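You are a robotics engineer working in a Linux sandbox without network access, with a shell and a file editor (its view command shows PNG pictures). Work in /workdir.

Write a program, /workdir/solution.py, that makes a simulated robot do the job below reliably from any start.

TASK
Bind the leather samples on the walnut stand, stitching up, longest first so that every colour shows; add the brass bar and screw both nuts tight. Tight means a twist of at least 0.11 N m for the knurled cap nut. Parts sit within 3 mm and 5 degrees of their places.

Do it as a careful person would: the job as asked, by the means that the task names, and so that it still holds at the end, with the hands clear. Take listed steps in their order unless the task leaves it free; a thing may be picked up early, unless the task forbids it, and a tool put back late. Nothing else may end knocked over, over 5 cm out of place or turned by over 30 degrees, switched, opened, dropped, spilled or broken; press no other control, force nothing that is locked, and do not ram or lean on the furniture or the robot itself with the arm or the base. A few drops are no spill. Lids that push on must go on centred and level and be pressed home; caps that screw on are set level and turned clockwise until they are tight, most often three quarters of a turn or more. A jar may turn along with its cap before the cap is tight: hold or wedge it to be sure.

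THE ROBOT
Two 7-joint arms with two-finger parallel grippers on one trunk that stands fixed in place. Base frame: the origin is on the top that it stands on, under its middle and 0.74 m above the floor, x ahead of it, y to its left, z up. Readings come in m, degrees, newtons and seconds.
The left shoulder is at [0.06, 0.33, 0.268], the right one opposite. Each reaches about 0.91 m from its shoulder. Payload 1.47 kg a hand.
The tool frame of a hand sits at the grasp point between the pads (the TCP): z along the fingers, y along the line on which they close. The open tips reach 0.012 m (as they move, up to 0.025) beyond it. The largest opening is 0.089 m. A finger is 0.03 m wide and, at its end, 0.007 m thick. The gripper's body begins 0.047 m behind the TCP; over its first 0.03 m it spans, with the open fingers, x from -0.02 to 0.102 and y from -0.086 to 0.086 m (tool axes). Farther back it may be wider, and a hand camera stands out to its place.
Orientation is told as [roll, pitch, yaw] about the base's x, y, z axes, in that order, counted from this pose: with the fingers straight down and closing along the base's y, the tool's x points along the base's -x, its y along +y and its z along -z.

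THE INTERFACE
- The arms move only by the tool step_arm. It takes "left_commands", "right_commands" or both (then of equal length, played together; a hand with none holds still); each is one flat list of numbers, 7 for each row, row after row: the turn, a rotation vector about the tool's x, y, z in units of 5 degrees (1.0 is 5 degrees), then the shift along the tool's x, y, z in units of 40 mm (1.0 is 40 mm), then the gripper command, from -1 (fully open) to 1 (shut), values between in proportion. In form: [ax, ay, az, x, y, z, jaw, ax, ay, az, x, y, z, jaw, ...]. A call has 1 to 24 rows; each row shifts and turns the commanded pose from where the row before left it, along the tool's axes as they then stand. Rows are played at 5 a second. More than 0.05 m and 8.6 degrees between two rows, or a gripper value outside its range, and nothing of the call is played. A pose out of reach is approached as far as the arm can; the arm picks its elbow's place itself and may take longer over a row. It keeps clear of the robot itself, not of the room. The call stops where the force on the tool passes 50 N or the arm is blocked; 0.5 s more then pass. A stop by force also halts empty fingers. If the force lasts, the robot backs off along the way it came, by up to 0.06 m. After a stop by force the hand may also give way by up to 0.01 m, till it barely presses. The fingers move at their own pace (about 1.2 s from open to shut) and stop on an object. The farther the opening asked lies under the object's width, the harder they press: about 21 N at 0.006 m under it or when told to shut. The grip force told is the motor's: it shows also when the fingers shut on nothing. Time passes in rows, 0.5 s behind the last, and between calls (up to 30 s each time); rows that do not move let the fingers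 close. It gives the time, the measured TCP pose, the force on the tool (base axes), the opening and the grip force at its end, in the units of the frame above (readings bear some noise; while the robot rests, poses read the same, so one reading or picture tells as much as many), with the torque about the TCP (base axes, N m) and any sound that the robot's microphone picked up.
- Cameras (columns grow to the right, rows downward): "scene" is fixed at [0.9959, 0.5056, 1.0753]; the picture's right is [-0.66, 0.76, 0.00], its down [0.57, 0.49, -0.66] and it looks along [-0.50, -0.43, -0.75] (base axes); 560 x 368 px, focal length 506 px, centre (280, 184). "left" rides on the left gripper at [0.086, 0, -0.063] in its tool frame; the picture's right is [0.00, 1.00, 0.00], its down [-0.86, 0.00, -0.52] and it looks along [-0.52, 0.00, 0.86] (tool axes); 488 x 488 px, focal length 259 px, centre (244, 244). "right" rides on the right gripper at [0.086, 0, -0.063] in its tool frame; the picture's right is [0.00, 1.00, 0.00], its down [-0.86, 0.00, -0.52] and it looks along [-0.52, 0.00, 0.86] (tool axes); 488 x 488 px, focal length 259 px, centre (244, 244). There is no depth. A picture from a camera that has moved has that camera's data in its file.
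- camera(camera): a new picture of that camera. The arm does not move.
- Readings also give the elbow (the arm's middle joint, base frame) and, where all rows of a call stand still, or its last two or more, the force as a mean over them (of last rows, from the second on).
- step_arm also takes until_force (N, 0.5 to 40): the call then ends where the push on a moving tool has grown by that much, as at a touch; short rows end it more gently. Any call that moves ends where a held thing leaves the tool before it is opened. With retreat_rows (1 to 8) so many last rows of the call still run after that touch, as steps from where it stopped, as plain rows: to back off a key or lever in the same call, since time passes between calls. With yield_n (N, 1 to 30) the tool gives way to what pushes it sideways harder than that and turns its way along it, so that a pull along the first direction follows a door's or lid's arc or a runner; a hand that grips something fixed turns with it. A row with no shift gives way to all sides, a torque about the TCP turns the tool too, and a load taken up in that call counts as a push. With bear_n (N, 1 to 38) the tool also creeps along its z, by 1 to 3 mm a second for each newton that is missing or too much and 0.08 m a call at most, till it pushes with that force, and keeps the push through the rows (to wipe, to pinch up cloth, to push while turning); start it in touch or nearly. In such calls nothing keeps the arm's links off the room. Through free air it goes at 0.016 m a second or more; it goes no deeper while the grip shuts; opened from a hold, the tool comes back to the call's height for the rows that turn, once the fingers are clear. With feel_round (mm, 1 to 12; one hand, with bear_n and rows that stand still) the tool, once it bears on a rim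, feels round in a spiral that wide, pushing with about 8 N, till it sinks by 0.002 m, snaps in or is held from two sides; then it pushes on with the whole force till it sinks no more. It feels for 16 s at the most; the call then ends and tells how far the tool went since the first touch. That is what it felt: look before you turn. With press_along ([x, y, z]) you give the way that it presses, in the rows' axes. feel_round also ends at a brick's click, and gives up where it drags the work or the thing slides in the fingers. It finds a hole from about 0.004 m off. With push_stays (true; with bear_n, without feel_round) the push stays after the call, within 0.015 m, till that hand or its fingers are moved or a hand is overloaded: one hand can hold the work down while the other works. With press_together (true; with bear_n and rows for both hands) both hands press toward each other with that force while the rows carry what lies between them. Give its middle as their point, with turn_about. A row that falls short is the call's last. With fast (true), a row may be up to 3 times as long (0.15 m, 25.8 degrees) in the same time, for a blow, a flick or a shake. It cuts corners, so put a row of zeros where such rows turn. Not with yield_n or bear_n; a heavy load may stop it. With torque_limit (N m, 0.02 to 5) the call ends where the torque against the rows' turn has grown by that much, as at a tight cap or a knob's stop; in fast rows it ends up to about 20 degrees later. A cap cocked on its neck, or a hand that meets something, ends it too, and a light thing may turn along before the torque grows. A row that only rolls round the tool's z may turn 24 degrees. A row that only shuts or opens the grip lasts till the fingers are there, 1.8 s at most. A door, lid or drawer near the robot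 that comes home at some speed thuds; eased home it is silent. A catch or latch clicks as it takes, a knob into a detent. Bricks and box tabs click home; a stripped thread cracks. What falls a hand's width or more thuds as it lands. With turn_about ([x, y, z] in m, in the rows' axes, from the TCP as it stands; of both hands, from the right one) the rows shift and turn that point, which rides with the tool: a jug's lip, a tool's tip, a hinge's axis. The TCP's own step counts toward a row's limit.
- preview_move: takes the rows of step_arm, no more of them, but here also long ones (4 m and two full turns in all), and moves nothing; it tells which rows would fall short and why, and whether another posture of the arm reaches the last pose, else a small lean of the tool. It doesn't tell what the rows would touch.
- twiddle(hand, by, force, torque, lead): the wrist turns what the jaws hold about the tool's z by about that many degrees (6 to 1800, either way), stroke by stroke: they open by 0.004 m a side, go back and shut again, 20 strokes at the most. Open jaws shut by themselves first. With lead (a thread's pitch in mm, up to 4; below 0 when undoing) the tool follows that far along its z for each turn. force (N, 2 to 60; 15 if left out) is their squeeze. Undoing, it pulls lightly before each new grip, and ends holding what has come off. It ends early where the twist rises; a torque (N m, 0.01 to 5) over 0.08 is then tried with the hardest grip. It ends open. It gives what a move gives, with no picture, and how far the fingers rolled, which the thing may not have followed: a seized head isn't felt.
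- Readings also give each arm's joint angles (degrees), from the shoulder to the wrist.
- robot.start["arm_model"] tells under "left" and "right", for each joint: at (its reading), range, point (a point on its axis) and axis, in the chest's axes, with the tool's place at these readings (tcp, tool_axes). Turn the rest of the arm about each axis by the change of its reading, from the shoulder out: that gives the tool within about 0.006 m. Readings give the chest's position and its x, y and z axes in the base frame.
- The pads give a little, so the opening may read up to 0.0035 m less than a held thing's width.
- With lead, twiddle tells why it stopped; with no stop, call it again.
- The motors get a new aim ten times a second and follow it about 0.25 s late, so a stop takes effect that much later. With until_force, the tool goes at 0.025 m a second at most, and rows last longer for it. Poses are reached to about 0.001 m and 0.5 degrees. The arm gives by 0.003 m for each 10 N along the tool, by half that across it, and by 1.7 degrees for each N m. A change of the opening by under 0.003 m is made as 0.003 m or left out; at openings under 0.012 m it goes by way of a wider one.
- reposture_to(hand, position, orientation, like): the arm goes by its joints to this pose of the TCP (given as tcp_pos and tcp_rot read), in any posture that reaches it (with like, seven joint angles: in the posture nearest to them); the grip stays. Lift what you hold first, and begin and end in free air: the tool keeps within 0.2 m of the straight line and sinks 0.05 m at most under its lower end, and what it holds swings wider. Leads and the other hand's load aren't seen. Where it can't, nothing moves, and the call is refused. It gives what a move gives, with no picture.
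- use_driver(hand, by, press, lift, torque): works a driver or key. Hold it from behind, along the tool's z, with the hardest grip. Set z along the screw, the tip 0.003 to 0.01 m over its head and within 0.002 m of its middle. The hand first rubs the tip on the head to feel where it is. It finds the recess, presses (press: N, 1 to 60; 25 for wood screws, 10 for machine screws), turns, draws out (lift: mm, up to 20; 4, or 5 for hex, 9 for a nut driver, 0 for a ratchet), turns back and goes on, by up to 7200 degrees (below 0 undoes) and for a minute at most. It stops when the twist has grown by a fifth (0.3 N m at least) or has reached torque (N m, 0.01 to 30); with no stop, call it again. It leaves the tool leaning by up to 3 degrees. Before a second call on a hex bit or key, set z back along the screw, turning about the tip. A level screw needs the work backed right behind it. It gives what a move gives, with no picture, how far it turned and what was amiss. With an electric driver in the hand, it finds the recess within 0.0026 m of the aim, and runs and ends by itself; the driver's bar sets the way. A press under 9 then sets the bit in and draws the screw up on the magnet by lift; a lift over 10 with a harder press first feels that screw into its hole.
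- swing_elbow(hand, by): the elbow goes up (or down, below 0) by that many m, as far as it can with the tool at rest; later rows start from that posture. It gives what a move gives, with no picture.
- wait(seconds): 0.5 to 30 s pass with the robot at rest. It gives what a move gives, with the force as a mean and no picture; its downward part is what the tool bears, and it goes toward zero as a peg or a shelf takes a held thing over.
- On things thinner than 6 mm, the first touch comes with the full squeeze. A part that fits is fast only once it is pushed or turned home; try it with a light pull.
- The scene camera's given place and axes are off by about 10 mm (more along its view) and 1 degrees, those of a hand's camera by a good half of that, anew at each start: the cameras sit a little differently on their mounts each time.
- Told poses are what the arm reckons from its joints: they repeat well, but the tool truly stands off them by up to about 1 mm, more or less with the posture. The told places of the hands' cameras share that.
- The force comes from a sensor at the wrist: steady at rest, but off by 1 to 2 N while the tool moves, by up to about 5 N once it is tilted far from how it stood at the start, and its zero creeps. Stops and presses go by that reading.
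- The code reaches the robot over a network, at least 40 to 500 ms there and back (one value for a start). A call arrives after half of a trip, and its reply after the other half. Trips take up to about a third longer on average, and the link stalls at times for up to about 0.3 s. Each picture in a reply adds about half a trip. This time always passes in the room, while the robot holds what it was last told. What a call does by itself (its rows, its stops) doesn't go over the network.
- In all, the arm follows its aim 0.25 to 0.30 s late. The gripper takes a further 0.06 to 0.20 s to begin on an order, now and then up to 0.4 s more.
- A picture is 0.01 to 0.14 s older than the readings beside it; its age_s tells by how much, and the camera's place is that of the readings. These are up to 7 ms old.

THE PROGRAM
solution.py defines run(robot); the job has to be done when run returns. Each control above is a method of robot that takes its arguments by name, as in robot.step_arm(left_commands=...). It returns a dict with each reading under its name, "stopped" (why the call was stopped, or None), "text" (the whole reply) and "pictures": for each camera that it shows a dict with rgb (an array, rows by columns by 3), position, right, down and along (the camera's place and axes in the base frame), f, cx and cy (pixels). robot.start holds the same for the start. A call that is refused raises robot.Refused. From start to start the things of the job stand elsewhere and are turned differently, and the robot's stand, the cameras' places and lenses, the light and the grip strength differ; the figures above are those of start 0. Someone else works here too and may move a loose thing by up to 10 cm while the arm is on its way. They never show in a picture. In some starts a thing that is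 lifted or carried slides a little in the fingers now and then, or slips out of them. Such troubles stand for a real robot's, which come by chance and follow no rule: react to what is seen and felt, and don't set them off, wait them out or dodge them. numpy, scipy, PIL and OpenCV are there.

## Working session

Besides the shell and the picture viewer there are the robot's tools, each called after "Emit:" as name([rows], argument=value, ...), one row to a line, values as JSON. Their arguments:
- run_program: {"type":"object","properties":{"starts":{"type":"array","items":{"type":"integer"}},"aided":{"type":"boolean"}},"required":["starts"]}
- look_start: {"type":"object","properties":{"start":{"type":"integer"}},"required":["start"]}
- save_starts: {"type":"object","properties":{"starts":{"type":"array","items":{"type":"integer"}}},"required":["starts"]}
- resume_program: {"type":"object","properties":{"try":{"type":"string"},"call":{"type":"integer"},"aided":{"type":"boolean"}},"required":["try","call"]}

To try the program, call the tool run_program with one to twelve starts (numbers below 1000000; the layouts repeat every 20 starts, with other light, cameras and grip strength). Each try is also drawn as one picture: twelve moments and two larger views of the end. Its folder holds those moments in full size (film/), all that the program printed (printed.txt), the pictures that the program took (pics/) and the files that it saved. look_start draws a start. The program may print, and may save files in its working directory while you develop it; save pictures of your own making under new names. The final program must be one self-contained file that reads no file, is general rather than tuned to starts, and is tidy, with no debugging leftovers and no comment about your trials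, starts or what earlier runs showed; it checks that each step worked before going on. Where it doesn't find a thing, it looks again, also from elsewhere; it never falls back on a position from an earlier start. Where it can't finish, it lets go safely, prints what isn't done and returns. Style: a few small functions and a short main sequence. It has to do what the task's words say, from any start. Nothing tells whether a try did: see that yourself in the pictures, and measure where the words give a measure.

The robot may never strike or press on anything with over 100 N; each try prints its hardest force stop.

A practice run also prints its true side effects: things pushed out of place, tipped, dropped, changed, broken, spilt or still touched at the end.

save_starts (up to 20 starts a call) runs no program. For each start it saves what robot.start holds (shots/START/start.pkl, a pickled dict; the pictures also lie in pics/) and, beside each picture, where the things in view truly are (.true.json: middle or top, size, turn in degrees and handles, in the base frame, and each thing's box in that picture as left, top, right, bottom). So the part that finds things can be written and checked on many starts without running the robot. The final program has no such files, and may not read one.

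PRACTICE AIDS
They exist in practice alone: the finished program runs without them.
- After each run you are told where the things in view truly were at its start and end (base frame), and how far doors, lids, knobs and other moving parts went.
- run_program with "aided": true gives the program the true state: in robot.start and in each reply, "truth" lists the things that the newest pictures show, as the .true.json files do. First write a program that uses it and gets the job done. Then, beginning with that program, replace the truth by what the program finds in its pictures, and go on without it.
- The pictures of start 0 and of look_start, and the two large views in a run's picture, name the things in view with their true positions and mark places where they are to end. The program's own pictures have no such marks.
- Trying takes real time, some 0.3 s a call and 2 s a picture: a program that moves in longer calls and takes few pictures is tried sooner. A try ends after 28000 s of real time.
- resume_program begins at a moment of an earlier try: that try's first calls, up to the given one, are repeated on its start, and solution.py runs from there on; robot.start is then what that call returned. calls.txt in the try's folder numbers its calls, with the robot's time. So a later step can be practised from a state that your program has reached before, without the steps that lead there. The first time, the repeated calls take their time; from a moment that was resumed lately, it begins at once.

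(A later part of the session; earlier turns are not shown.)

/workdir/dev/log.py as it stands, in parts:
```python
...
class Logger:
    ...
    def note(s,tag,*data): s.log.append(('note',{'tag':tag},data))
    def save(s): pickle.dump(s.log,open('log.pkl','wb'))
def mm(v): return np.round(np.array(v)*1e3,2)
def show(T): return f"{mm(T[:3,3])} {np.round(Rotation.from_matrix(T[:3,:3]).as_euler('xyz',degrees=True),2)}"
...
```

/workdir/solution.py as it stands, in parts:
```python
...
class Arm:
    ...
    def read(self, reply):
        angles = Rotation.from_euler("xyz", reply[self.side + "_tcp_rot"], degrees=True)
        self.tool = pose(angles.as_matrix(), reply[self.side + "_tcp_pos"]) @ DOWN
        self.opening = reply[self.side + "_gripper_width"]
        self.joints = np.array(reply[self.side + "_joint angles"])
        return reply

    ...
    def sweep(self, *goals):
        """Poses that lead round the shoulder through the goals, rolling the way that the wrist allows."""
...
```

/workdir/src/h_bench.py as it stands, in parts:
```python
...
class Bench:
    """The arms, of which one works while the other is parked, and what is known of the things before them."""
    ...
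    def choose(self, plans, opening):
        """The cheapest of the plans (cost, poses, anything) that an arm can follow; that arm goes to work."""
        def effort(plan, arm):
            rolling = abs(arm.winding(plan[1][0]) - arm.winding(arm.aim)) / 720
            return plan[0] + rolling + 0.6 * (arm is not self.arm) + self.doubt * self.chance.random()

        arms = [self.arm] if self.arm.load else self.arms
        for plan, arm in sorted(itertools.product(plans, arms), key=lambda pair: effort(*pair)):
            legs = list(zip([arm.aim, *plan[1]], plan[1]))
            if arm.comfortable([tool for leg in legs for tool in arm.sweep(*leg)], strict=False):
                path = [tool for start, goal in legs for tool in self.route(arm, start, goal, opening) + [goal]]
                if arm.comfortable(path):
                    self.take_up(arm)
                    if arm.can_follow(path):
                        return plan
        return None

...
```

```bash
cd /workdir; cat src/i_job.py; cat dev/log.py dev/load.py
```

```text
# ---------------------------------------------------------------- picking up and putting down

def locate(bench, part):
    """Makes sure of where the part lies; brass parts need a close look at each likely spot."""
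    if not isinstance(part, Sample):
        for spot in sorted(bench.spots, key=lambda spot: abs(2 * spot.half[0] - part.size) // 0.015 - spot.frame[0, 3]):
            if part.frame is None:
                part.find(bench.look_round(spot.frame[:3, 3], part.size), spot.frame[:3, 3])
                if part.frame is not None:
                    bench.spots.remove(spot)
    if part.frame is None:
        raise Trouble(f"{part.name} is not to be seen")
    drop = headroom([part.box(-0.004 * SIDEWAYS)], bench.ground())
    if isinstance(part, Nut) and abs(drop) < 0.004 and tilt(part.frame) < 1:
        part.frame = shift(z=drop + 0.0005) @ part.frame


def backed(tool):
    """The pose from which the fingers go down round a part."""
    return shift(*0.03 * unit((0, 0, 1) - tool[2, 1] * tool[:3, 1])) @ tool


def lift_needed(bench, part, tool):
    """How much higher the hand has to stay to close on the part without touching anything else."""
    core = part.box((0, -0.6 * part.body.half[1], 0) if isinstance(part, Plate) else -0.003 * SIDEWAYS)
    hand = hand_boxes(tool, part.opening) + hand_boxes(tool, part.width)
    return max(0, headroom(hand, bench.things(part) + OUT_OF_BOUNDS + [core], 0.0008))


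def grasps(bench, part, most_pitch):
    """The holds that the part's neighbours allow, with their cost and pitch."""
    for cost, pitch, hold in part.holds():
        tool = part.frame @ hold
        if abs(pitch) <= most_pitch and tilt(tool @ DOWN) < 62 and abs(tool[2, 1]) < 0.6:
            lift = lift_needed(bench, part, tool)
            spare = FINGER_HALF * abs(tool[2, 0]) + (0.0032 if pitch else part.bite - 0.0015)
            if lift < spare:
                yield cost + 300 * lift + tilt(tool @ DOWN) / 45, pitch, hold


def plans_to_bind(bench, part):
    """Grasps from which the part can go straight to its place; a nut is first squeezed crosswise to centre it."""
    found = [(cost + abs(pitch) / 15, hold) for cost, pitch, hold in grasps(bench, part, part.most_pitch)]
    if isinstance(part, Nut):
        centred = [(cost, hold) for cost, hold in found if np.hypot(*hold[:2, 3]) < 0.001 and tilt(part.frame) < 1]
        found = [(cost, first, hold) for (_, first), (cost, hold) in itertools.product(centred, centred) if abs(first[:3, 1] @ hold[:3, 1]) < 0.1]
    for cost, *holds in found:
        placed = part.target(bench.stand, holds[-1]) @ holds[-1]
        if headroom(hand_boxes(placed, part.opening), bench.things(part) + OUT_OF_BOUNDS) < 0.006:
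            yield cost, [part.frame @ hold for hold in holds] + [placed], holds


def plans_to_shift(bench, part):
    """Grasps from which the part can be put down elsewhere, the more nearly upright the better."""
    for cost, pitch, hold in grasps(bench, part, 180):
        yield cost + max(0, pitch - 60, -15 - pitch) / 10, [part.frame @ hold], [hold]


def squeeze(bench, part, hold):
    """Goes down round the part and closes the fingers on it."""
    arm, tool = bench.arm, part.frame @ hold
    tool = shift(z=min(lift_needed(bench, part, tool), 0.015)) @ tool
    if arm.move(*arm.sweep(arm.aim, backed(tool))):
        arm.lower(tool, force=6, step=0.01)
    if distance(arm.tool, tool) > 0.003:
        raise Trouble(f"something is in the way of the fingers at {part.name}")
    arm.grip(part.width - 0.009)
    if not arm.has(part):
        raise Trouble(f"the fingers did not close on {part.name}")
    off_middle = (inv(arm.tool) @ part.box().frame)[1, 3]
    part.frame = shift(*-off_middle * arm.tool[:3, 1]) @ part.frame


def pick_up(bench, part, holds):
    """Takes the part, unless a last look shows that it lies otherwise than was thought."""
    arm, thought = bench.arm, part.frame
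    bench.travel(backed(part.frame @ holds[0]), part.opening)
    if not part.follow(arm.look()):
        raise Trouble(f"{part.name} is not where it was")
    if distance(part.frame, thought) > 0.006 or np.linalg.norm(turn_between(part.frame, thought)) > 5:
        return False
    for hold in holds[:-1]:
        squeeze(bench, part, hold)
        arm.grip(part.opening)
        arm.move(backed(arm.aim))
    squeeze(bench, part, holds[-1])
    arm.load, arm.held, part.frame = part, inv(arm.tool) @ part.frame, None
    return True


def rests(bench, part):
    """The upright poses in which the part can lie on a free pedestal or, if it is of brass, on a board."""
    if isinstance(part, Sample):
        places = [box.frame @ shift(z=box.half[2]) @ turn(z=yaw) for box in bench.pedestals for yaw in (0, 180)]
    else:
        places = [board @ shift(x, y, BOARD_THICK) @ turn(z=yaw) for board in bench.boards
                  for x in (0.02, 0.06, 0.1) for y in (-0.04, 0.04, 0.07) for yaw in range(0, 360, 30)]
    for place in places:
        frame = place @ shift(z=part.body.half[2]) @ inv(part.body.frame)
        crowding = sum(headroom([part.body.moved(frame, room * SIDEWAYS)], bench.things()) > 0.001 for room in (0.003, 0.015, 0.03))
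        if crowding < 3:
            yield crowding, frame


def put_down(bench):
    """Lays what the hand holds on a free place, tipped no more than the hold demands."""
    arm, part, plans, ground = bench.arm, bench.arm.load, [], bench.ground()
    for (crowding, rest), tip in itertools.product(rests(bench, part), range(-165, 181, 15)):
        frame = rest @ turn(*tip * arm.held[1, :3])
        if tilt(frame @ inv(arm.held) @ DOWN) < 62:
            upright, tipped = part.body.moved(rest).corners(), part.body.moved(frame).corners()
            foot = tipped[:, 2] < tipped[:, 2].min() + 0.001
            frame = shift(*(upright - tipped)[foot].mean(0)[:2], upright[:, 2].min() - tipped[:, 2].min()) @ frame
            tool = frame @ inv(arm.held)
            if bench.is_free(tool, part.width, -0.001):
                plans.append((abs(tip) / 10 + crowding + tilt(tool @ DOWN) / 60, [tool], rest))
    plan = bench.choose(plans, part.width)
    if not plan:
        raise Trouble(f"there is no place to put {part.name} down")
    bench.travel(shift(z=0.012) @ plan[1][0])
    arm.lower(shift(z=-0.006) @ plan[1][0])
    release(arm)
    bench.spots.append(part.body.moved(plan[2], 0.005 * SIDEWAYS))
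    return bench.spots[-1]


def release(arm):
    arm.grip(arm.load.opening)
    arm.load = None


def fetch(bench, part):
    """Picks the part up; if it lies badly, it is first laid out better."""
    for _ in range(6):
        locate(bench, part)
        direct = bench.choose(list(plans_to_bind(bench, part)), part.opening)
        plan = direct or bench.choose(list(plans_to_shift(bench, part)), part.opening)
        if not plan:
            raise Trouble(f"{part.name} is out of reach")
        if pick_up(bench, part, plan[2]):
            if direct:
                return
            spot = put_down(bench)
            views = bench.look_round(spot.frame[:3, 3], part.size)
            part.find(views, spot.frame[:3, 3]) if not isinstance(part, Sample) else part.find(views)
            bench.spots.remove(spot)
    raise Trouble(f"{part.name} does not come to lie well")


# ---------------------------------------------------------------- binding

NUDGES = sorted(((0.0011 * (i + j % 2 / 2), 0.00095 * j) for i in range(-2, 3) for j in range(-2, 3)),
                key=lambda nudge: np.hypot(nudge[0], 1.2 * nudge[1]))[:15]


def hover(bench):
    """Holds the load just before the posts and measures the stand, and a plate in the fingers, in one picture."""
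    arm, part = bench.arm, bench.arm.load
    target = part.target(bench.stand, inv(arm.held))
    aside = 0.03 * np.sign((inv(bench.stand) @ target @ inv(arm.held))[0, 0]) * -bench.stand[:3, 0]
    bench.travel(shift(*aside[:2], POST_TOP + 0.018 - part.place[2, 3]) @ target @ inv(arm.held))
    view = arm.look()
    if isinstance(part, Plate):
        frame, support = refit([view], part.outline, view.tool @ arm.held, (1, 5, 1, 0.005, 0.001, 0.003))
        if support < 0.3:
            raise Trouble(f"{part.name} has shifted in the fingers")
        arm.held = inv(view.tool) @ frame
    bench.refit_stand(view)
    return part.target(bench.stand, inv(arm.held)) @ inv(arm.held)


def thread(bench, plate):
    """Lowers the held plate over the posts and lets go once it is down."""
    arm, over_posts = bench.arm, POST_TOP + plate.thick - plate.place[2, 3]
    for nudge in NUDGES[:1] + NUDGES[:7]:
        seat = shift(*nudge) @ hover(bench)
        arm.settle(shift(z=over_posts + 0.002) @ seat)
        if arm.lower(shift(z=over_posts - 0.006) @ seat) and arm.lower(shift(z=0.006) @ seat, force=6, step=0.01):
            arm.lower(shift(z=-0.003) @ seat)
        if not arm.has(plate):
            raise Trouble(f"{plate.name} slipped out of the fingers")
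        if (arm.tool - seat)[2, 3] < 0.008:
            return release(arm)
    raise Trouble(f"{plate.name} does not go over the posts")


def shows_in_place(bench, plate):
    """Looks at the stand, a second time if need be, to see whether the plate lies on top of the stack."""
    for height in (0.125, 0.115):
        plan = bench.choose([(0, [bench.stand @ shift(0.04, 0, height) @ turn(z=yaw) @ DOWN]) for yaw in (0, 180)], FULLY_OPEN)
        if plan and plate.is_on(bench.stand, bench.look_from(plan[1][0]), bench.posts()):
            return True
    return False


def bind(bench, plate):
    if not (plate.tried and shows_in_place(bench, plate)):
        fetch(bench, plate)
        plate.tried = True
        thread(bench, plate)
        if not shows_in_place(bench, plate):
            raise Trouble(f"{plate.name} does not show on the stack")
    plate.frame = None
    bench.bound.append(plate)


def start_nut(bench, nut):
    """Feels for the post's top beside the bore, then for the place where the nut sinks over it."""
    arm, seat = bench.arm, hover(bench)

    def touch(x, y, height):
        arm.settle(shift(*seat[:3, :2] @ (x, y)) @ shift(z=height) @ seat)
        arm.lower(shift(z=-0.016) @ arm.aim)
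        if not arm.has(nut):
            raise Trouble(f"{nut.name} slipped out of the fingers")
        return (arm.tool - seat)[2, 3]

    top = touch(0, 0.0035, POST_TOP + 0.007 - nut.place[2, 3])
    arm.move(shift(z=0.003) @ arm.aim)
    for nudge in NUDGES:
        if touch(*nudge, top + 0.003) < top - 0.003:
            return
        arm.move(shift(z=0.003) @ arm.aim)
    raise Trouble(f"{nut.name} does not go onto its post")


def tighten(bench, nut):
    """Turns the nut until it resists with more than the twist asked for, and then a little harder."""
    arm, start = bench.arm, bench.arm.tool
    lowest_grip = (bench.stand @ nut.place)[2, 3] + 0.0045 + finger_reach(nut.width)
    for _ in range(6):
        stopped = arm.use("twiddle", by=720, lead=1.0, torque=0.125)
        arm.load = None
        arm.open_to(0.026)
        if "nothing" in stopped:
            raise Trouble(f"{nut.name} fell off its post")
        arm.move(pose(arm.aim[:3, :3], (*start[:2, 3], max(arm.aim[2, 3], lowest_grip))), step=0.005)
        if "torque" in stopped:
            arm.use("twiddle", by=45, torque=0.17)
            return
    raise Trouble(f"{nut.name} does not get tight")


def fasten(bench, nut):
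    fetch(bench, nut)
    start_nut(bench, nut)
    tighten(bench, nut)
    bench.bound.append(nut)


# ---------------------------------------------------------------- the job

def let_go(bench):
    """Puts down what the hand still holds and parks the arm."""
    arm = bench.arm
    arm.rest()
    if arm.load and arm.has(arm.load):
        put_down(bench)
    elif arm.opening < 1 - 0 and arm.jaw > -1:
        arm.grip(arm.opening + 0.012)
    arm.load = None
    arm.park()


def persist(bench, step, *arguments):
    """Does a step; after trouble it lets go, looks at everything afresh and tries again."""
    for attempt in range(6):
        bench.doubt = min(attempt / 2, 1.5)
        try:
            if attempt:
                let_go(bench)
            if attempt or not bench.boards:
                bench.survey()
            return step(bench, *arguments)
        except Trouble as trouble:
            reason = trouble
            print(f"Trouble: {reason}.")
    raise reason


def run(robot):
    bench = Bench(robot)
    try:
        for arm in bench.arms[::-1]:
            arm.park()
        for part in bench.parts:
            persist(bench, fasten if isinstance(part, Nut) else bind, part)
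        print("The samples are bound and both nuts are tight.")
    except Trouble:
        print("Not done:", ", ".join(part.name for part in bench.parts if part not in bench.bound))
    finally:
        let_go(bench)
import pickle, time
class Logger:
    def __init__(s,robot): s._r=robot; s.start=robot.start; s.Refused=robot.Refused; s.log=[('start',{},robot.start)]
    def __getattr__(s,name):
        def call(**kw):
            rep=getattr(s._r,name)(**kw); s.log.append((name,kw,rep)); 
            if 'truth' in rep and rep['truth']: s.truth=rep['truth']
            return rep
        return call
    def note(s,tag,*data): s.log.append(('note',{'tag':tag},data))
    def save(s): pickle.dump(s.log,open('log.pkl','wb'))
def mm(v): return np.round(np.array(v)*1e3,2)
def show(T): return f"{mm(T[:3,3])} {np.round(Rotation.from_matrix(T[:3,:3]).as_euler('xyz',degrees=True),2)}"
def true_things(rep):
    T={}
    for t in rep['truth']: T.setdefault(t['name'],[]).append(t)
    return T
import pickle, sys, glob
sys.path.insert(0,'/workdir')
def source(*extra):
    return ''.join(open(f).read() for f in sorted(glob.glob('/workdir/src/*.py'))+list(extra))
def readlog(run): return pickle.load(open(f'/workdir/runs/{run}/log.pkl','rb'))
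import numpy as np
class FakeRobot:
    def __init__(s,start): s.start=start
def replay(run, G):
    """arms, list of (tag, view, truth)"""
    log=readlog(run); robot=FakeRobot(log[0][2]); arms={s:G['Arm'](robot,s) for s in ('left','right')}; out=[]
    for i,(n,kw,rep) in enumerate(log):
        if n=='note': continue
        if 'left_tcp_pos' in rep and n!='preview_move':
            for a in arms.values(): a.read(rep)
        if n=='camera' and kw['camera']!='scene':
            side=kw['camera']; v=G['View'](rep['pictures'][side],arms[side]); v.index=i
            tag=log[i+1][1]['tag'] if i+1<len(log) and log[i+1][0]=='note' else None
            v.rgb=rep['pictures'][side]['rgb']
            out.append((tag,v,rep.get('truth')))
    return arms,out
def montage(ims,n,path='/workdir/m.png'):
    import cv2
    ims=[np.dstack([i]*3) if i.ndim==2 else i for i in ims]
    while len(ims)%n: ims.append(ims[0]*0)
    cv2.imwrite(path,np.vstack([np.hstack(ims[k:k+n]) for k in range(0,len(ims),n)]).astype(np.uint8)[...,::-1])
RUNS=['016_start0','016_start8','016_start9','016_start14','017_start20','017_start28','017_start34','017_start39']
```

```bash
cd /workdir; python - <<'E'
import re
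p='src/h_bench.py'; s=open(p).read()
s=s.replace("arm.sweep(*leg)], strict=False):","arm.sweep(*leg)]):"); open(p,'w').write(s)
p='src/i_job.py'; s=open(p).read()
s=s.replace("    elif arm.opening < 1 - 0 and arm.jaw > -1:\n","    else:\n"); open(p,'w').write(s)
E
cat > dev/trace.py <<'E'


# ================================================================ dev tracing
import time as _time, traceback as _tb, builtins as _b
_out = open('trace.txt', 'w')
_state = {'robot': None, 'bench': None}
def T(*a):
    r = _state['robot']
    t = next((x[2]['time'] for x in reversed(r.log) if x[0] != 'note' and 'time' in x[2]), 0) if r else 0
    n = sum(x[0] != 'note' for x in r.log) - 1 if r else 0
    _b.print(f"[{t:6.1f} #{n} cpu{_time.process_time():5.0f}]", *a, file=_out, flush=True)
def print(*a):
    T('>>>', *a); _b.print(*a)
def _desc(x):
    if isinstance(x, np.ndarray) and x.shape == (4, 4): return show(x)
    if isinstance(x, Part): return x.name + (' @' + show(x.frame) if x.frame is not None else '')
    if isinstance(x, (float, np.floating)): return f'{x:.3f}'
    if isinstance(x, np.ndarray): return str(np.round(x, 3))
    if isinstance(x, tuple): return '(' + ', '.join(_desc(y) for y in x) + ')'
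    if isinstance(x, list): return f'[{len(x)}]'
    if isinstance(x, Arm): return x.side
    if isinstance(x, (Bench, View)) or callable(x): return '.'
    if isinstance(x, Box): return 'box ' + show(x.frame) + str(mm(x.half))
    return str(x)[:60]
def _wrap(owner, name, before=True, after=True, args=True):
    f = owner[name] if isinstance(owner, dict) else getattr(owner, name)
    def g(*a, **k):
        if before: T(name, *([_desc(x) for x in a] if args else []))
        r = f(*a, **k)
        if after: T('  ' + name, '->', _desc(r), *[_desc(x) for x in a if isinstance(x, Part)])
        return r
    if isinstance(owner, dict): owner[name] = g
    else: setattr(owner, name, g)
G = globals()
for _n in ('bind', 'fasten', 'thread', 'start_nut', 'tighten', 'let_go', 'put_down'): _wrap(G, _n, after=False)
for _n in ('locate', 'pick_up', 'hover', 'shows_in_place', 'stitching', 'refit', 'fit_nut', 'fit_bar', 'level_mount', 'find_stand', 'find_board'): _wrap(G, _n, before=False)
for _n in ('survey', 'look_round'): _wrap(Bench, _n)
_wrap(Arm, 'park', after=False)
_choose = Bench.choose
def _c(s, plans, opening):
    r = _choose(s, plans, opening); T('  choose', len(plans), '->', s.arm.side, *([f'{r[0]:.2f}'] + [show(x) for x in r[1]] if r else ['NONE'])); return r
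Bench.choose = _c
_move = Arm.move
def _m(s, *goals, **k):
    r = _move(s, *goals, **k)
    if not r: T('    stopped', s.side, str(s.stopped)[:50], show(s.tool), 'goal', show(goals[-1]))
    return r
Arm.move = _m
_use = Arm.use
def _u(s, skill, **k):
    r = _use(s, skill, **k)
    if skill != 'reposture_to' or r: T('    use', skill, k if skill != 'reposture_to' else '', '->', r, show(s.tool), mm(s.opening))
    return r
Arm.use = _u
_fp = Bench.find_parts
def _f(s, views):
    _fp(s, views)
    for p in s.samples: 
        if p not in s.bound: T('   ', _desc(p))
    for b in s.spots: T('    spot', _desc(b))
Bench.find_parts = _f
_look = Arm.look
def _l(s):
    v = _look(s); T('    picture', sum(x[0] == 'camera' for x in _state['robot'].log), s.side, show(v.tool)); _state['robot'].note('mount', s.mount); return v
Arm.look = _l
_init = Bench.__init__
def _i(s, robot): _init(s, robot); _state['bench'] = s
Bench.__init__ = _i
_run = run
def run(robot):
    _state['robot'] = r = Logger(robot)
    try: (G.get('experiment') or _run)(r)
    except Exception: T(_tb.format_exc()); _b.print(_tb.format_exc()[-600:])
    finally: T('end'); r.save()
E
cat > mk.sh <<'E'
#!/bin/bash
# dev build: ./mk.sh [extra files]; final build: ./mk.sh final
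cd /workdir
if [ "$1" = final ]; then cat src/*.py > solution.py; else cat src/*.py dev/log.py dev/trace.py "$@" > solution.py; fi
python -c "import solution" && rm -f trace.txt
E
chmod +x mk.sh; ./mk.sh; ls; df -h /workdir | tail -1
```

```text
dev
m.png
m2.png
mk.sh
pics
runs
shots
solution.py
src
start0
tab.py
/dev/vda        252G  2.2G   80G   3% /
```

Emit:
run_program(starts=[4], aided=true)

```text
start 4: the program ran to its end; ended at 2472 s after 1723 calls; force stops 0; side effects: none; picture: runs/018_start4/film.png
truly, at the start (base frame, m): walnut sample stand middle [0.231, 0.046, 0.044], turned 93.0 degrees; black leather sample middle [0.24, 0.234, 0.019], turned 91.0 degrees; red leather sample middle [0.185, -0.081, 0.019], turned 91.0 degrees; blue leather sample middle [0.184, -0.245, 0.019], turned 91.0 degrees; brown leather sample middle [0.224, 0.152, 0.019], turned 91.0 degrees; green leather sample middle [0.171, -0.163, 0.019], turned 91.0 degrees; orange leather sample middle [0.336, -0.159, 0.019], turned 91.0 degrees; grey leather sample middle [0.388, 0.153, 0.019], turned 91.0 degrees; yellow leather sample middle [0.347, -0.241, 0.019], turned 91.0 degrees; pink leather sample middle [0.347, -0.077, 0.019], turned 91.0 degrees; cream leather sample middle [0.401, 0.235, 0.019], turned 91.0 degrees; brass binding bar middle [0.453, 0.318, 0.012], turned 75.0 degrees; knurled cap nut middle [0.164, 0.325, 0.015], turned -30.0 degrees; knurled cap nut middle [0.328, 0.367, 0.007], turned 134.0 degrees; sample board middle [0.308, 0.234, 0.008], turned 91.0 degrees; short divider middle [0.391, -0.328, 0.025], turned -180.0 degrees
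truly, at the end (base frame, m): walnut sample stand middle [0.232, 0.046, 0.044], turned 93.0 degrees; black leather sample middle [0.229, 0.046, 0.021], turned 93.0 degrees; red leather sample middle [0.222, 0.046, 0.026], turned 93.0 degrees; blue leather sample middle [0.218, 0.046, 0.031], turned 93.0 degrees; brown leather sample middle [0.212, 0.045, 0.036], turned 93.0 degrees; green leather sample middle [0.207, 0.045, 0.041], turned 93.0 degrees; orange leather sample middle [0.2, 0.044, 0.046], turned 92.0 degrees; grey leather sample middle [0.195, 0.045, 0.051], turned 93.0 degrees; yellow leather sample middle [0.19, 0.044, 0.056], turned 93.0 degrees; pink leather sample middle [0.347, -0.077, 0.019], turned 91.0 degrees; cream leather sample middle [0.179, 0.044, 0.061], turned 93.0 degrees; brass binding bar middle [0.166, 0.043, 0.067], turned -87.0 degrees; knurled cap nut middle [0.407, 0.306, 0.015], turned 102.0 degrees; knurled cap nut middle [0.168, 0.025, 0.084], turned -165.0 degrees; long divider middle [0.416, -0.62, 0.025], turned 90.0 degrees; letter n type middle [0.287, 0.577, 0.02], turned 90.0 degrees
Trouble: the stand is not where it was.
Trouble: sample 8 is out of reach.
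Trouble: sample 9 does not go over the posts.
solution.py:1317: UserWarning: Gimbal lock detected. Setting third angle to zero since it is not possible to uniquely determine all angles.
  if isinstance(x, tuple): return '(' + ', '.join(_desc(y) for y in x) + ')'
solution.py:1328: UserWarning: Gimbal lock detected. Setting third angle to zero since it is not possible to uniquely determine all angles.
  if after: T('  ' + name, '->', _desc(r), *[_desc(x) for x in a if isinstance(x, Part)])
Trouble: the second nut does not come to lie well.
Trouble: the second nut does not come to lie well.
Trouble: the second nut does not come to lie well.
Trouble: the second nut does not come to lie well.
Trouble: the second nut does not come to lie well.
Trouble: the second nut does not come to lie well.
Not done: the second nut
```

```bash
cd /workdir; ls runs/018_start4; wc runs/018_start4/trace.txt; head -150 runs/018_start4/trace.txt | cut -c1-200
```

```text
calls.txt
film
film.png
log.pkl
pics
printed.txt
solution.py
trace.txt
 1104 15414 93895 runs/018_start4/trace.txt
[   0.0 #0 cpu    0] park right
[   4.4 #2 cpu    0] park left
[   8.2 #4 cpu    0] survey .
[  19.0 #10 cpu    0]     picture 1 left [358.2  40.3 189.5] [-179.92  -24.96 -170.04]
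[  22.7 #14 cpu    0]     picture 2 left [329.3 140.  190. ] [-179.87  -49.9  -170.34]
[  26.4 #18 cpu    0]     picture 3 left [359.7 200.3 189.9] [-179.97  -25.36 -169.85]
[  30.2 #22 cpu    0]     picture 4 left [479.5 199.9 189.4] [ 179.99  -25.36 -169.85]
[  35.4 #26 cpu    0]     picture 5 left [469.6 -80.3 189.5] [ 179.98  -25.34 -170.11]
[  39.3 #30 cpu    0]     picture 6 left [ 339.1 -139.9  189.3] [ 179.83  -24.86 -170.05]
[  39.3 #30 cpu    2]   find_stand -> ([165.66  42.92   0.68] [-0.   0.   2.7], 0.655)
[  46.5 #35 cpu    2]     picture 7 left [235.4  46.4 139.9] [-179.69   -0.18 -177.37]
[  49.8 #39 cpu    2]     picture 8 left [195.3  44.8 139.9] [-179.84    0.29 -177.39]
[  53.8 #43 cpu    2]     picture 9 left [165.5  43.  140.8] [-1.7983e+02 -4.0000e-02 -1.3728e+02]
[  53.8 #43 cpu    3]   level_mount -> ([166.39  43.24   0.17] [-0.    0.    2.84], 0.674)
[  53.8 #43 cpu    3] park left
[  70.8 #51 cpu    3]     picture 10 right [236.1  47.3 141.5] [-1.798e+02  2.000e-02 -1.771e+02]
[  74.1 #55 cpu    3]     picture 11 right [196.4  45.4 141.1] [-1.7982e+02  1.0000e-02 -1.7712e+02]
[  78.3 #59 cpu    3]     picture 12 right [165.7  43.6 140.7] [-1.7987e+02  1.6000e-01  1.4285e+02]
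[  78.3 #59 cpu    4]   level_mount -> ([166.39  43.54   0.21] [-0.   0.   2.8], 0.774)
[  78.3 #59 cpu   16]   find_board -> ([308.34 234.56  -0.  ] [-0.   -0.    0.59], 0.641)
[  78.3 #59 cpu   16]   find_board -> ([ 261.18 -159.31   -0.  ] [-0.   -0.    1.32], 0.519)
[  78.3 #59 cpu   16]     sample 1 @[179.01 233.35  20.93] [-0.  -0.   0.6]
[  78.3 #59 cpu   16]     sample 2 @[129.38 -82.21  19.82] [-0.   -0.    1.54]
[  78.3 #59 cpu   16]     sample 3 @[ 131.56 -247.91   15.36] [ 0.  -0.   1.5]
[  78.3 #59 cpu   16]     sample 4 @[179.42 151.57  20.12] [ 0.   -0.    0.68]
[  78.3 #59 cpu   16]     sample 5 @[ 131.67 -164.01   19.54] [ 0.   -0.    1.47]
[  78.3 #59 cpu   16]     sample 6 @[ 301.76 -159.76   20.3 ] [-0.  -0.   1.6]
[  78.3 #59 cpu   16]     sample 7 @[359.54 153.38  20.69] [ 0.   -0.    0.53]
[  78.3 #59 cpu   16]     sample 8 @[ 323.36 -242.13   18.51] [ 0.   -0.    1.38]
[  78.3 #59 cpu   16]     sample 9 @[329.34 -76.7   20.43] [-0.   -0.    1.21]
[  78.3 #59 cpu   16]     sample 10 @[388.71 235.43  22.26] [ 0.  -0.   0.6]
[  78.3 #59 cpu   16]     spot box [ 346.55 -238.32   22.  ] [0.   0.   1.95][37.29 27.4   9.  ]
[  78.3 #59 cpu   16]     spot box [452.94 317.89  14.  ] [ 0.    0.   75.51][27.97 11.03  9.  ]
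[  78.3 #59 cpu   16]     spot box [328.14 368.33   6.  ] [ 0.    0.   82.09][10.28  7.17  9.  ]
[  78.3 #59 cpu   16]     spot box [164.69 325.4   14.  ] [  0.     0.   131.13][11.55  8.43  9.  ]
[  78.3 #59 cpu   16]   survey -> None
[  78.3 #59 cpu   16] bind . sample 1 @[179.01 233.35  20.93] [-0.  -0.   0.6]
[  78.3 #59 cpu   16]   locate -> None sample 1 @[179.01 233.35  20.93] [-0.  -0.   0.6]
[  78.3 #60 cpu   17]   choose 43 -> right 0.00 [234.   233.93  36.57] [-180.     0.  -179.4] [221.32  46.23  39.15] [-180.    -0.  -177.2]
[  97.2 #65 cpu   17]     picture 13 right [234.5 233.8  67. ] [-179.9     0.22 -179.74]
[  97.2 #65 cpu   17]   refit -> ([178.02 233.17  20.55] [0.05 0.11 0.67], 0.685)
[  97.2 #65 cpu   17]   stitching -> [0.059 0.18  0.151]
[ 102.3 #68 cpu   17]   pick_up -> True sample 1
[ 102.3 #68 cpu   17] thread . sample 1
[ 108.2 #73 cpu   17]     picture 14 right [251.6  48.4 123.1] [-1.7981e+02  8.0000e-02 -1.7716e+02]
[ 108.2 #73 cpu   17]   refit -> ([195.68  45.66 106.94] [-0.18  0.09  2.87], 0.638)
[ 108.2 #73 cpu   17]   refit -> ([166.67  43.31   0.  ] [-0.    0.    2.71], 0.621)
[ 108.2 #73 cpu   17]   hover -> [222.57  45.85  39.54] [-1.7999e+02  1.7000e-01 -1.7731e+02]
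[ 118.0 #79 cpu   17]     stopped right stopped in row 4 (right hand): the force on the to [222.6  45.6  41.8] [-1.800e+02  1.000e-01 -1.776e+02] goal [222.57  45.85  36.54] [-1.7999e+02  1.7000e-01 -
[ 119.2 #81 cpu   17]   choose 2 -> right 0.00 [206.62  45.21 125.  ] [-180.     -0.   -177.29]
[ 122.9 #85 cpu   17]     picture 15 right [205.9  45.1 124.2] [-1.7999e+02  7.0000e-02 -1.7724e+02]
[ 122.9 #85 cpu   17]   stitching -> [0.103 0.096 0.081]
[ 122.9 #85 cpu   17]   shows_in_place -> True sample 1
[ 122.9 #85 cpu   17] bind . sample 2 @[129.38 -82.21  19.82] [-0.   -0.    1.54]
[ 122.9 #85 cpu   17]   locate -> None sample 2 @[129.38 -82.21  19.82] [-0.   -0.    1.54]
[ 122.9 #86 cpu   17]   choose 64 -> right 0.00 [184.36 -80.74  35.45] [-180.      0.   -178.46] [221.61  45.92  43.94] [-180.     -0.   -177.29]
[ 128.1 #91 cpu   17]     picture 16 right [184.9 -81.3  65.2] [-179.75   -0.18 -178.19]
[ 128.1 #91 cpu   17]   refit -> ([129.42 -82.36  20.58] [0.07 0.17 1.57], 0.784)
[ 128.1 #91 cpu   17]   stitching -> [0.072 0.145 0.117]
[ 132.6 #94 cpu   17]   pick_up -> True sample 2
[ 132.6 #94 cpu   17] thread . sample 2
[ 137.8 #99 cpu   17]     picture 17 right [252.4  47.6 121.1] [ 1.7999e+02  1.2000e-01 -1.7707e+02]
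[ 137.8 #99 cpu   17]   refit -> ([197.24  44.74 105.55] [ 0.4  -0.07  3.08], 0.681)
[ 137.8 #99 cpu   17]   refit -> ([1.6691e+02 4.3670e+01 1.3000e-01] [0.   0.   2.75], 0.564)
[ 137.8 #99 cpu   17]   hover -> [222.11  46.33  43.91] [-1.7961e+02  6.0000e-02 -1.7740e+02]
[ 146.7 #105 cpu   17]     stopped right stopped in row 5 (right hand): the force on the to [221.8  46.4  45.1] [-179.6    0.3 -177.5] goal [222.11  46.33  40.91] [-1.7961e+02  6.0000e-02 -1.7740e+02]
[ 147.7 #107 cpu   17]   choose 2 -> right 0.00 [206.87  45.59 125.13] [-180.     -0.   -177.25]
[ 151.4 #111 cpu   18]     picture 18 right [207.5  45.8 124.9] [-1.7968e+02 -1.7000e-01 -1.7738e+02]
[ 151.4 #111 cpu   18]   stitching -> [0.036 0.089 0.068]
[ 151.4 #111 cpu   18]   shows_in_place -> True sample 2
[ 151.4 #111 cpu   18] bind . sample 3 @[ 131.56 -247.91   15.36] [ 0.  -0.   1.5]
[ 151.4 #111 cpu   18]   locate -> None sample 3 @[ 131.56 -247.91   15.36] [ 0.  -0.   1.5]
[ 151.4 #111 cpu   18] park right
[ 155.9 #120 cpu   19]   choose 46 -> left 1.47 [ 231.53 -245.29   30.99] [ 180.     0.  -178.5] [266.8   48.47  49.07] [-180.     -0.   -177.25]
[ 171.5 #126 cpu   19]     picture 19 left [ 232.5 -244.4   58.8] [-1.7999e+02  2.0000e-02 -1.7820e+02]
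[ 171.5 #126 cpu   19]   refit -> ([ 133.18 -246.52   19.9 ] [-0.13  0.09  1.56], 0.619)
[ 171.5 #126 cpu   19]   stitching -> [0.079 0.172 0.152]
[ 176.6 #129 cpu   19]   pick_up -> True sample 3
[ 176.6 #129 cpu   19] thread . sample 3
[ 182.3 #134 cpu   19]     picture 20 left [297.5  50.2 118.8] [ 179.86    0.23 -176.77]
[ 182.3 #134 cpu   19]   refit -> ([196.73  44.3  104.19] [-0.09  0.12  3.41], 0.679)
[ 182.3 #134 cpu   19]   refit -> ([1.6691e+02 4.3670e+01 1.3000e-01] [0.   0.   2.75], 0.000)
[ 182.3 #134 cpu   19] >>> Trouble: the stand is not where it was.
[ 182.3 #134 cpu   19] let_go .
[ 183.7 #135 cpu   19] put_down .
[ 183.7 #136 cpu   19]   choose 36 -> left 1.01 [235.76 -79.48  35.82] [ 179.78    0.35 -178.64]
[ 190.3 #140 cpu   19]     stopped left stopped in row 9 (left hand): the force on the too [235.3 -78.9  34.6] [ 1.798e+02  1.000e-01 -1.785e+02] goal [235.76 -79.48  29.82] [ 179.78    0.35 -178.64]
[ 191.8 #141 cpu   19] park left
[ 195.8 #143 cpu   19] survey .
[ 207.4 #149 cpu   19]     picture 21 left [361.8  44.8 191.8] [-179.7   -25.04 -169.67]
[ 211.1 #153 cpu   19]     picture 22 left [331.5 144.1 191.4] [-179.5   -49.98 -170.34]
[ 214.8 #157 cpu   19]     picture 23 left [361.7 204.8 190.5] [-179.79  -25.19 -169.98]
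[ 218.5 #161 cpu   19]     picture 24 left [481.4 204.6 189.8] [-179.79  -25.19 -169.97]
[ 223.7 #165 cpu   19]     picture 25 left [471.8 -75.9 189.6] [-179.81  -25.18 -169.99]
[ 227.6 #169 cpu   19]     picture 26 left [ 342.1 -135.8  189.4] [-179.83  -25.2  -169.97]
[ 227.6 #169 cpu   19]   refit -> ([1.6789e+02 4.3910e+01 1.3000e-01] [0.   0.   2.68], 0.599)
[ 227.6 #169 cpu   20]   refit -> ([179.56 151.8   20.22] [ 0.   -0.    0.59], 0.719)
[ 227.6 #169 cpu   20]   refit -> ([ 131.5  -163.9    19.49] [ 0.  -0.   1.4], 0.777)
[ 227.6 #169 cpu   20]   refit -> ([ 301.67 -159.67   20.24] [-0.   -0.    1.52], 0.768)
[ 227.6 #169 cpu   20]   refit -> ([359.58 153.48  20.89] [ 0.   -0.    0.43], 0.696)
[ 227.6 #169 cpu   20]   refit -> ([ 323.42 -241.93   18.97] [ 0.   -0.    1.48], 0.728)
[ 227.6 #169 cpu   20]   refit -> ([329.45 -76.67  20.57] [-0.   -0.    1.38], 0.687)
[ 227.6 #169 cpu   20]   refit -> ([388.79 235.24  22.57] [ 0.   -0.    0.51], 0.618)
[ 227.6 #169 cpu   22]     sample 3 @[135.21 -81.    19.55] [ 0.   -0.    1.39]
[ 227.6 #169 cpu   22]     sample 4 @[179.56 151.8   20.22] [ 0.   -0.    0.59]
[ 227.6 #169 cpu   22]     sample 5 @[ 131.5  -163.9    19.49] [ 0.  -0.   1.4]
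[ 227.6 #169 cpu   22]     sample 6 @[ 301.67 -159.67   20.24] [-0.   -0.    1.52]
[ 227.6 #169 cpu   22]     sample 7 @[359.58 153.48  20.89] [ 0.   -0.    0.43]
[ 227.6 #169 cpu   22]     sample 8 @[ 323.42 -241.93   18.97] [ 0.   -0.    1.48]
[ 227.6 #169 cpu   22]     sample 9 @[329.45 -76.67  20.57] [-0.   -0.    1.38]
[ 227.6 #169 cpu   22]     sample 10 @[388.79 235.24  22.57] [ 0.   -0.    0.51]
[ 227.6 #169 cpu   22]     spot box [ 346.37 -238.21   22.  ] [0.   0.   1.69][37.09 27.41  9.  ]
[ 227.6 #169 cpu   22]     spot box [453.17 317.75  14.  ] [ 0.    0.   75.67][27.67 10.97  9.  ]
[ 227.6 #169 cpu   22]     spot box [328.06 368.5    6.  ] [  0.    0.  100.4][9.85 6.92 9.  ]
[ 227.6 #169 cpu   22]     spot box [164.62 324.99  14.  ] [  0.     0.   145.69][11.24  8.51  9.  ]
[ 227.6 #169 cpu   22]   survey -> None
[ 227.6 #169 cpu   22] bind . sample 3 @[135.21 -81.    19.55] [ 0.   -0.    1.39]
[ 227.6 #170 cpu   22]   choose 2 -> left 0.00 [207.85  45.78 125.13] [-180.      0.      2.68]
[ 239.5 #176 cpu   22]     picture 27 left [207.8  45.9 124.7] [-1.7994e+02  1.0000e-02  2.7400e+00]
[ 239.5 #176 cpu   22]   stitching -> [0.008 0.068 0.063]
[ 239.5 #177 cpu   22]   choose 2 -> left 0.00 [207.85  45.78 115.13] [-180.      0.      2.68]
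[ 243.3 #182 cpu   22]     picture 28 left [208.3  45.6 114.8] [-1.7994e+02  1.0000e-02  2.7200e+00]
[ 243.3 #182 cpu   22]   stitching -> [0.008 0.071 0.079]
[ 243.3 #182 cpu   22]   shows_in_place -> False sample 3 @[135.21 -81.    19.55] [ 0.   -0.    1.39]
[ 243.3 #182 cpu   22]   locate -> None sample 3 @[135.21 -81.    19.55] [ 0.   -0.    1.39]
[ 243.3 #183 cpu   23]   choose 73 -> left 0.00 [186.19 -79.76  35.19] [ 180.      0.   -178.61] [218.83  46.3   49.07] [ 180.     -0.   -177.32]
[ 253.3 #189 cpu   23]     picture 29 left [186.3 -79.6  64.7] [ 1.7997e+02  1.7000e-01 -1.7865e+02]
[ 253.3 #189 cpu   23]   refit -> ([135.35 -81.67  20.12] [0.07 0.37 1.62], 0.878)
[ 253.3 #189 cpu   23]   stitching -> [0.019 0.1   0.074]
[ 258.4 #192 cpu   23]   pick_up -> True sample 3
[ 258.4 #192 cpu   23] thread . sample 3
[ 263.6 #197 cpu   23]     picture 30 left [248.9  47.6 121.6] [-1.7995e+02 -1.0000e-02 -1.7723e+02]
[ 263.6 #197 cpu   23]   refit -> ([197.41  45.12 106.28] [-0.09  0.29  2.7 ], 0.703)
[ 263.6 #197 cpu   23]   refit -> ([ 1.6704e+02  4.3230e+01 -1.2000e-01] [0.   0.   2.71], 0.634)
[ 263.6 #197 cpu   23]   hover -> [218.45  45.68  48.76] [ 179.96    0.28 -177.23]
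[ 272.1 #203 cpu   23]     stopped left stopped in row 5 (left hand): the force on the too [218.3  45.8  50.3] [-179.8    0.5 -177.1] goal [218.45  45.68  45.76] [ 179.96    0.28 -177.23]
[ 273.3 #205 cpu   23]   choose 2 -> left 0.00 [207.    45.12 124.88] [ 180.     -0.   -177.29]
[ 276.7 #209 cpu   23]     picture 31 left [207.4  44.9 124.9] [ 1.7993e+02 -9.0000e-02 -1.7713e+02]
[ 276.7 #209 cpu   23]   stitching -> [0.032 0.062 0.051]
[ 276.7 #209 cpu   23]   shows_in_place -> True sample 3
[ 276.7 #209 cpu   23] bind . sample 4 @[179.56 151.8   20.22] [ 0.   -0.    0.59]
[ 276.7 #209 cpu   23]   locate -> None sample 4 @[179.56 151.8   20.22] [ 0.   -0.    0.59]
[ 276.7 #209 cpu   23] park left
[ 280.5 #212 cpu   23]   choose 77 -> right 0.00 [225.06 152.26  35.86] [ 180.      0.   -179.41] [212.49  45.38  53.81] [ 180.     -0.   -177.29]
[ 293.8 #218 cpu   23]     picture 32 right [224.  152.4  66.3] [-1.7960e+02 -1.0000e-01 -1.7943e+02]
[ 293.8 #218 cpu   23]   refit -> ([178.88 151.18  20.9 ] [0.04 0.26 0.73], 0.848)
[ 293.8 #218 cpu   23]   stitching -> [0.1   0.163 0.124]
[ 298.6 #221 cpu   23]   pick_up -> True sample 4
[ 298.6 #221 cpu   23] thread . sample 4
[ 303.4 #226 cpu   24]     picture 33 right [240.8  46.6 121.2] [ 179.98   -0.42 -177.58]
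```

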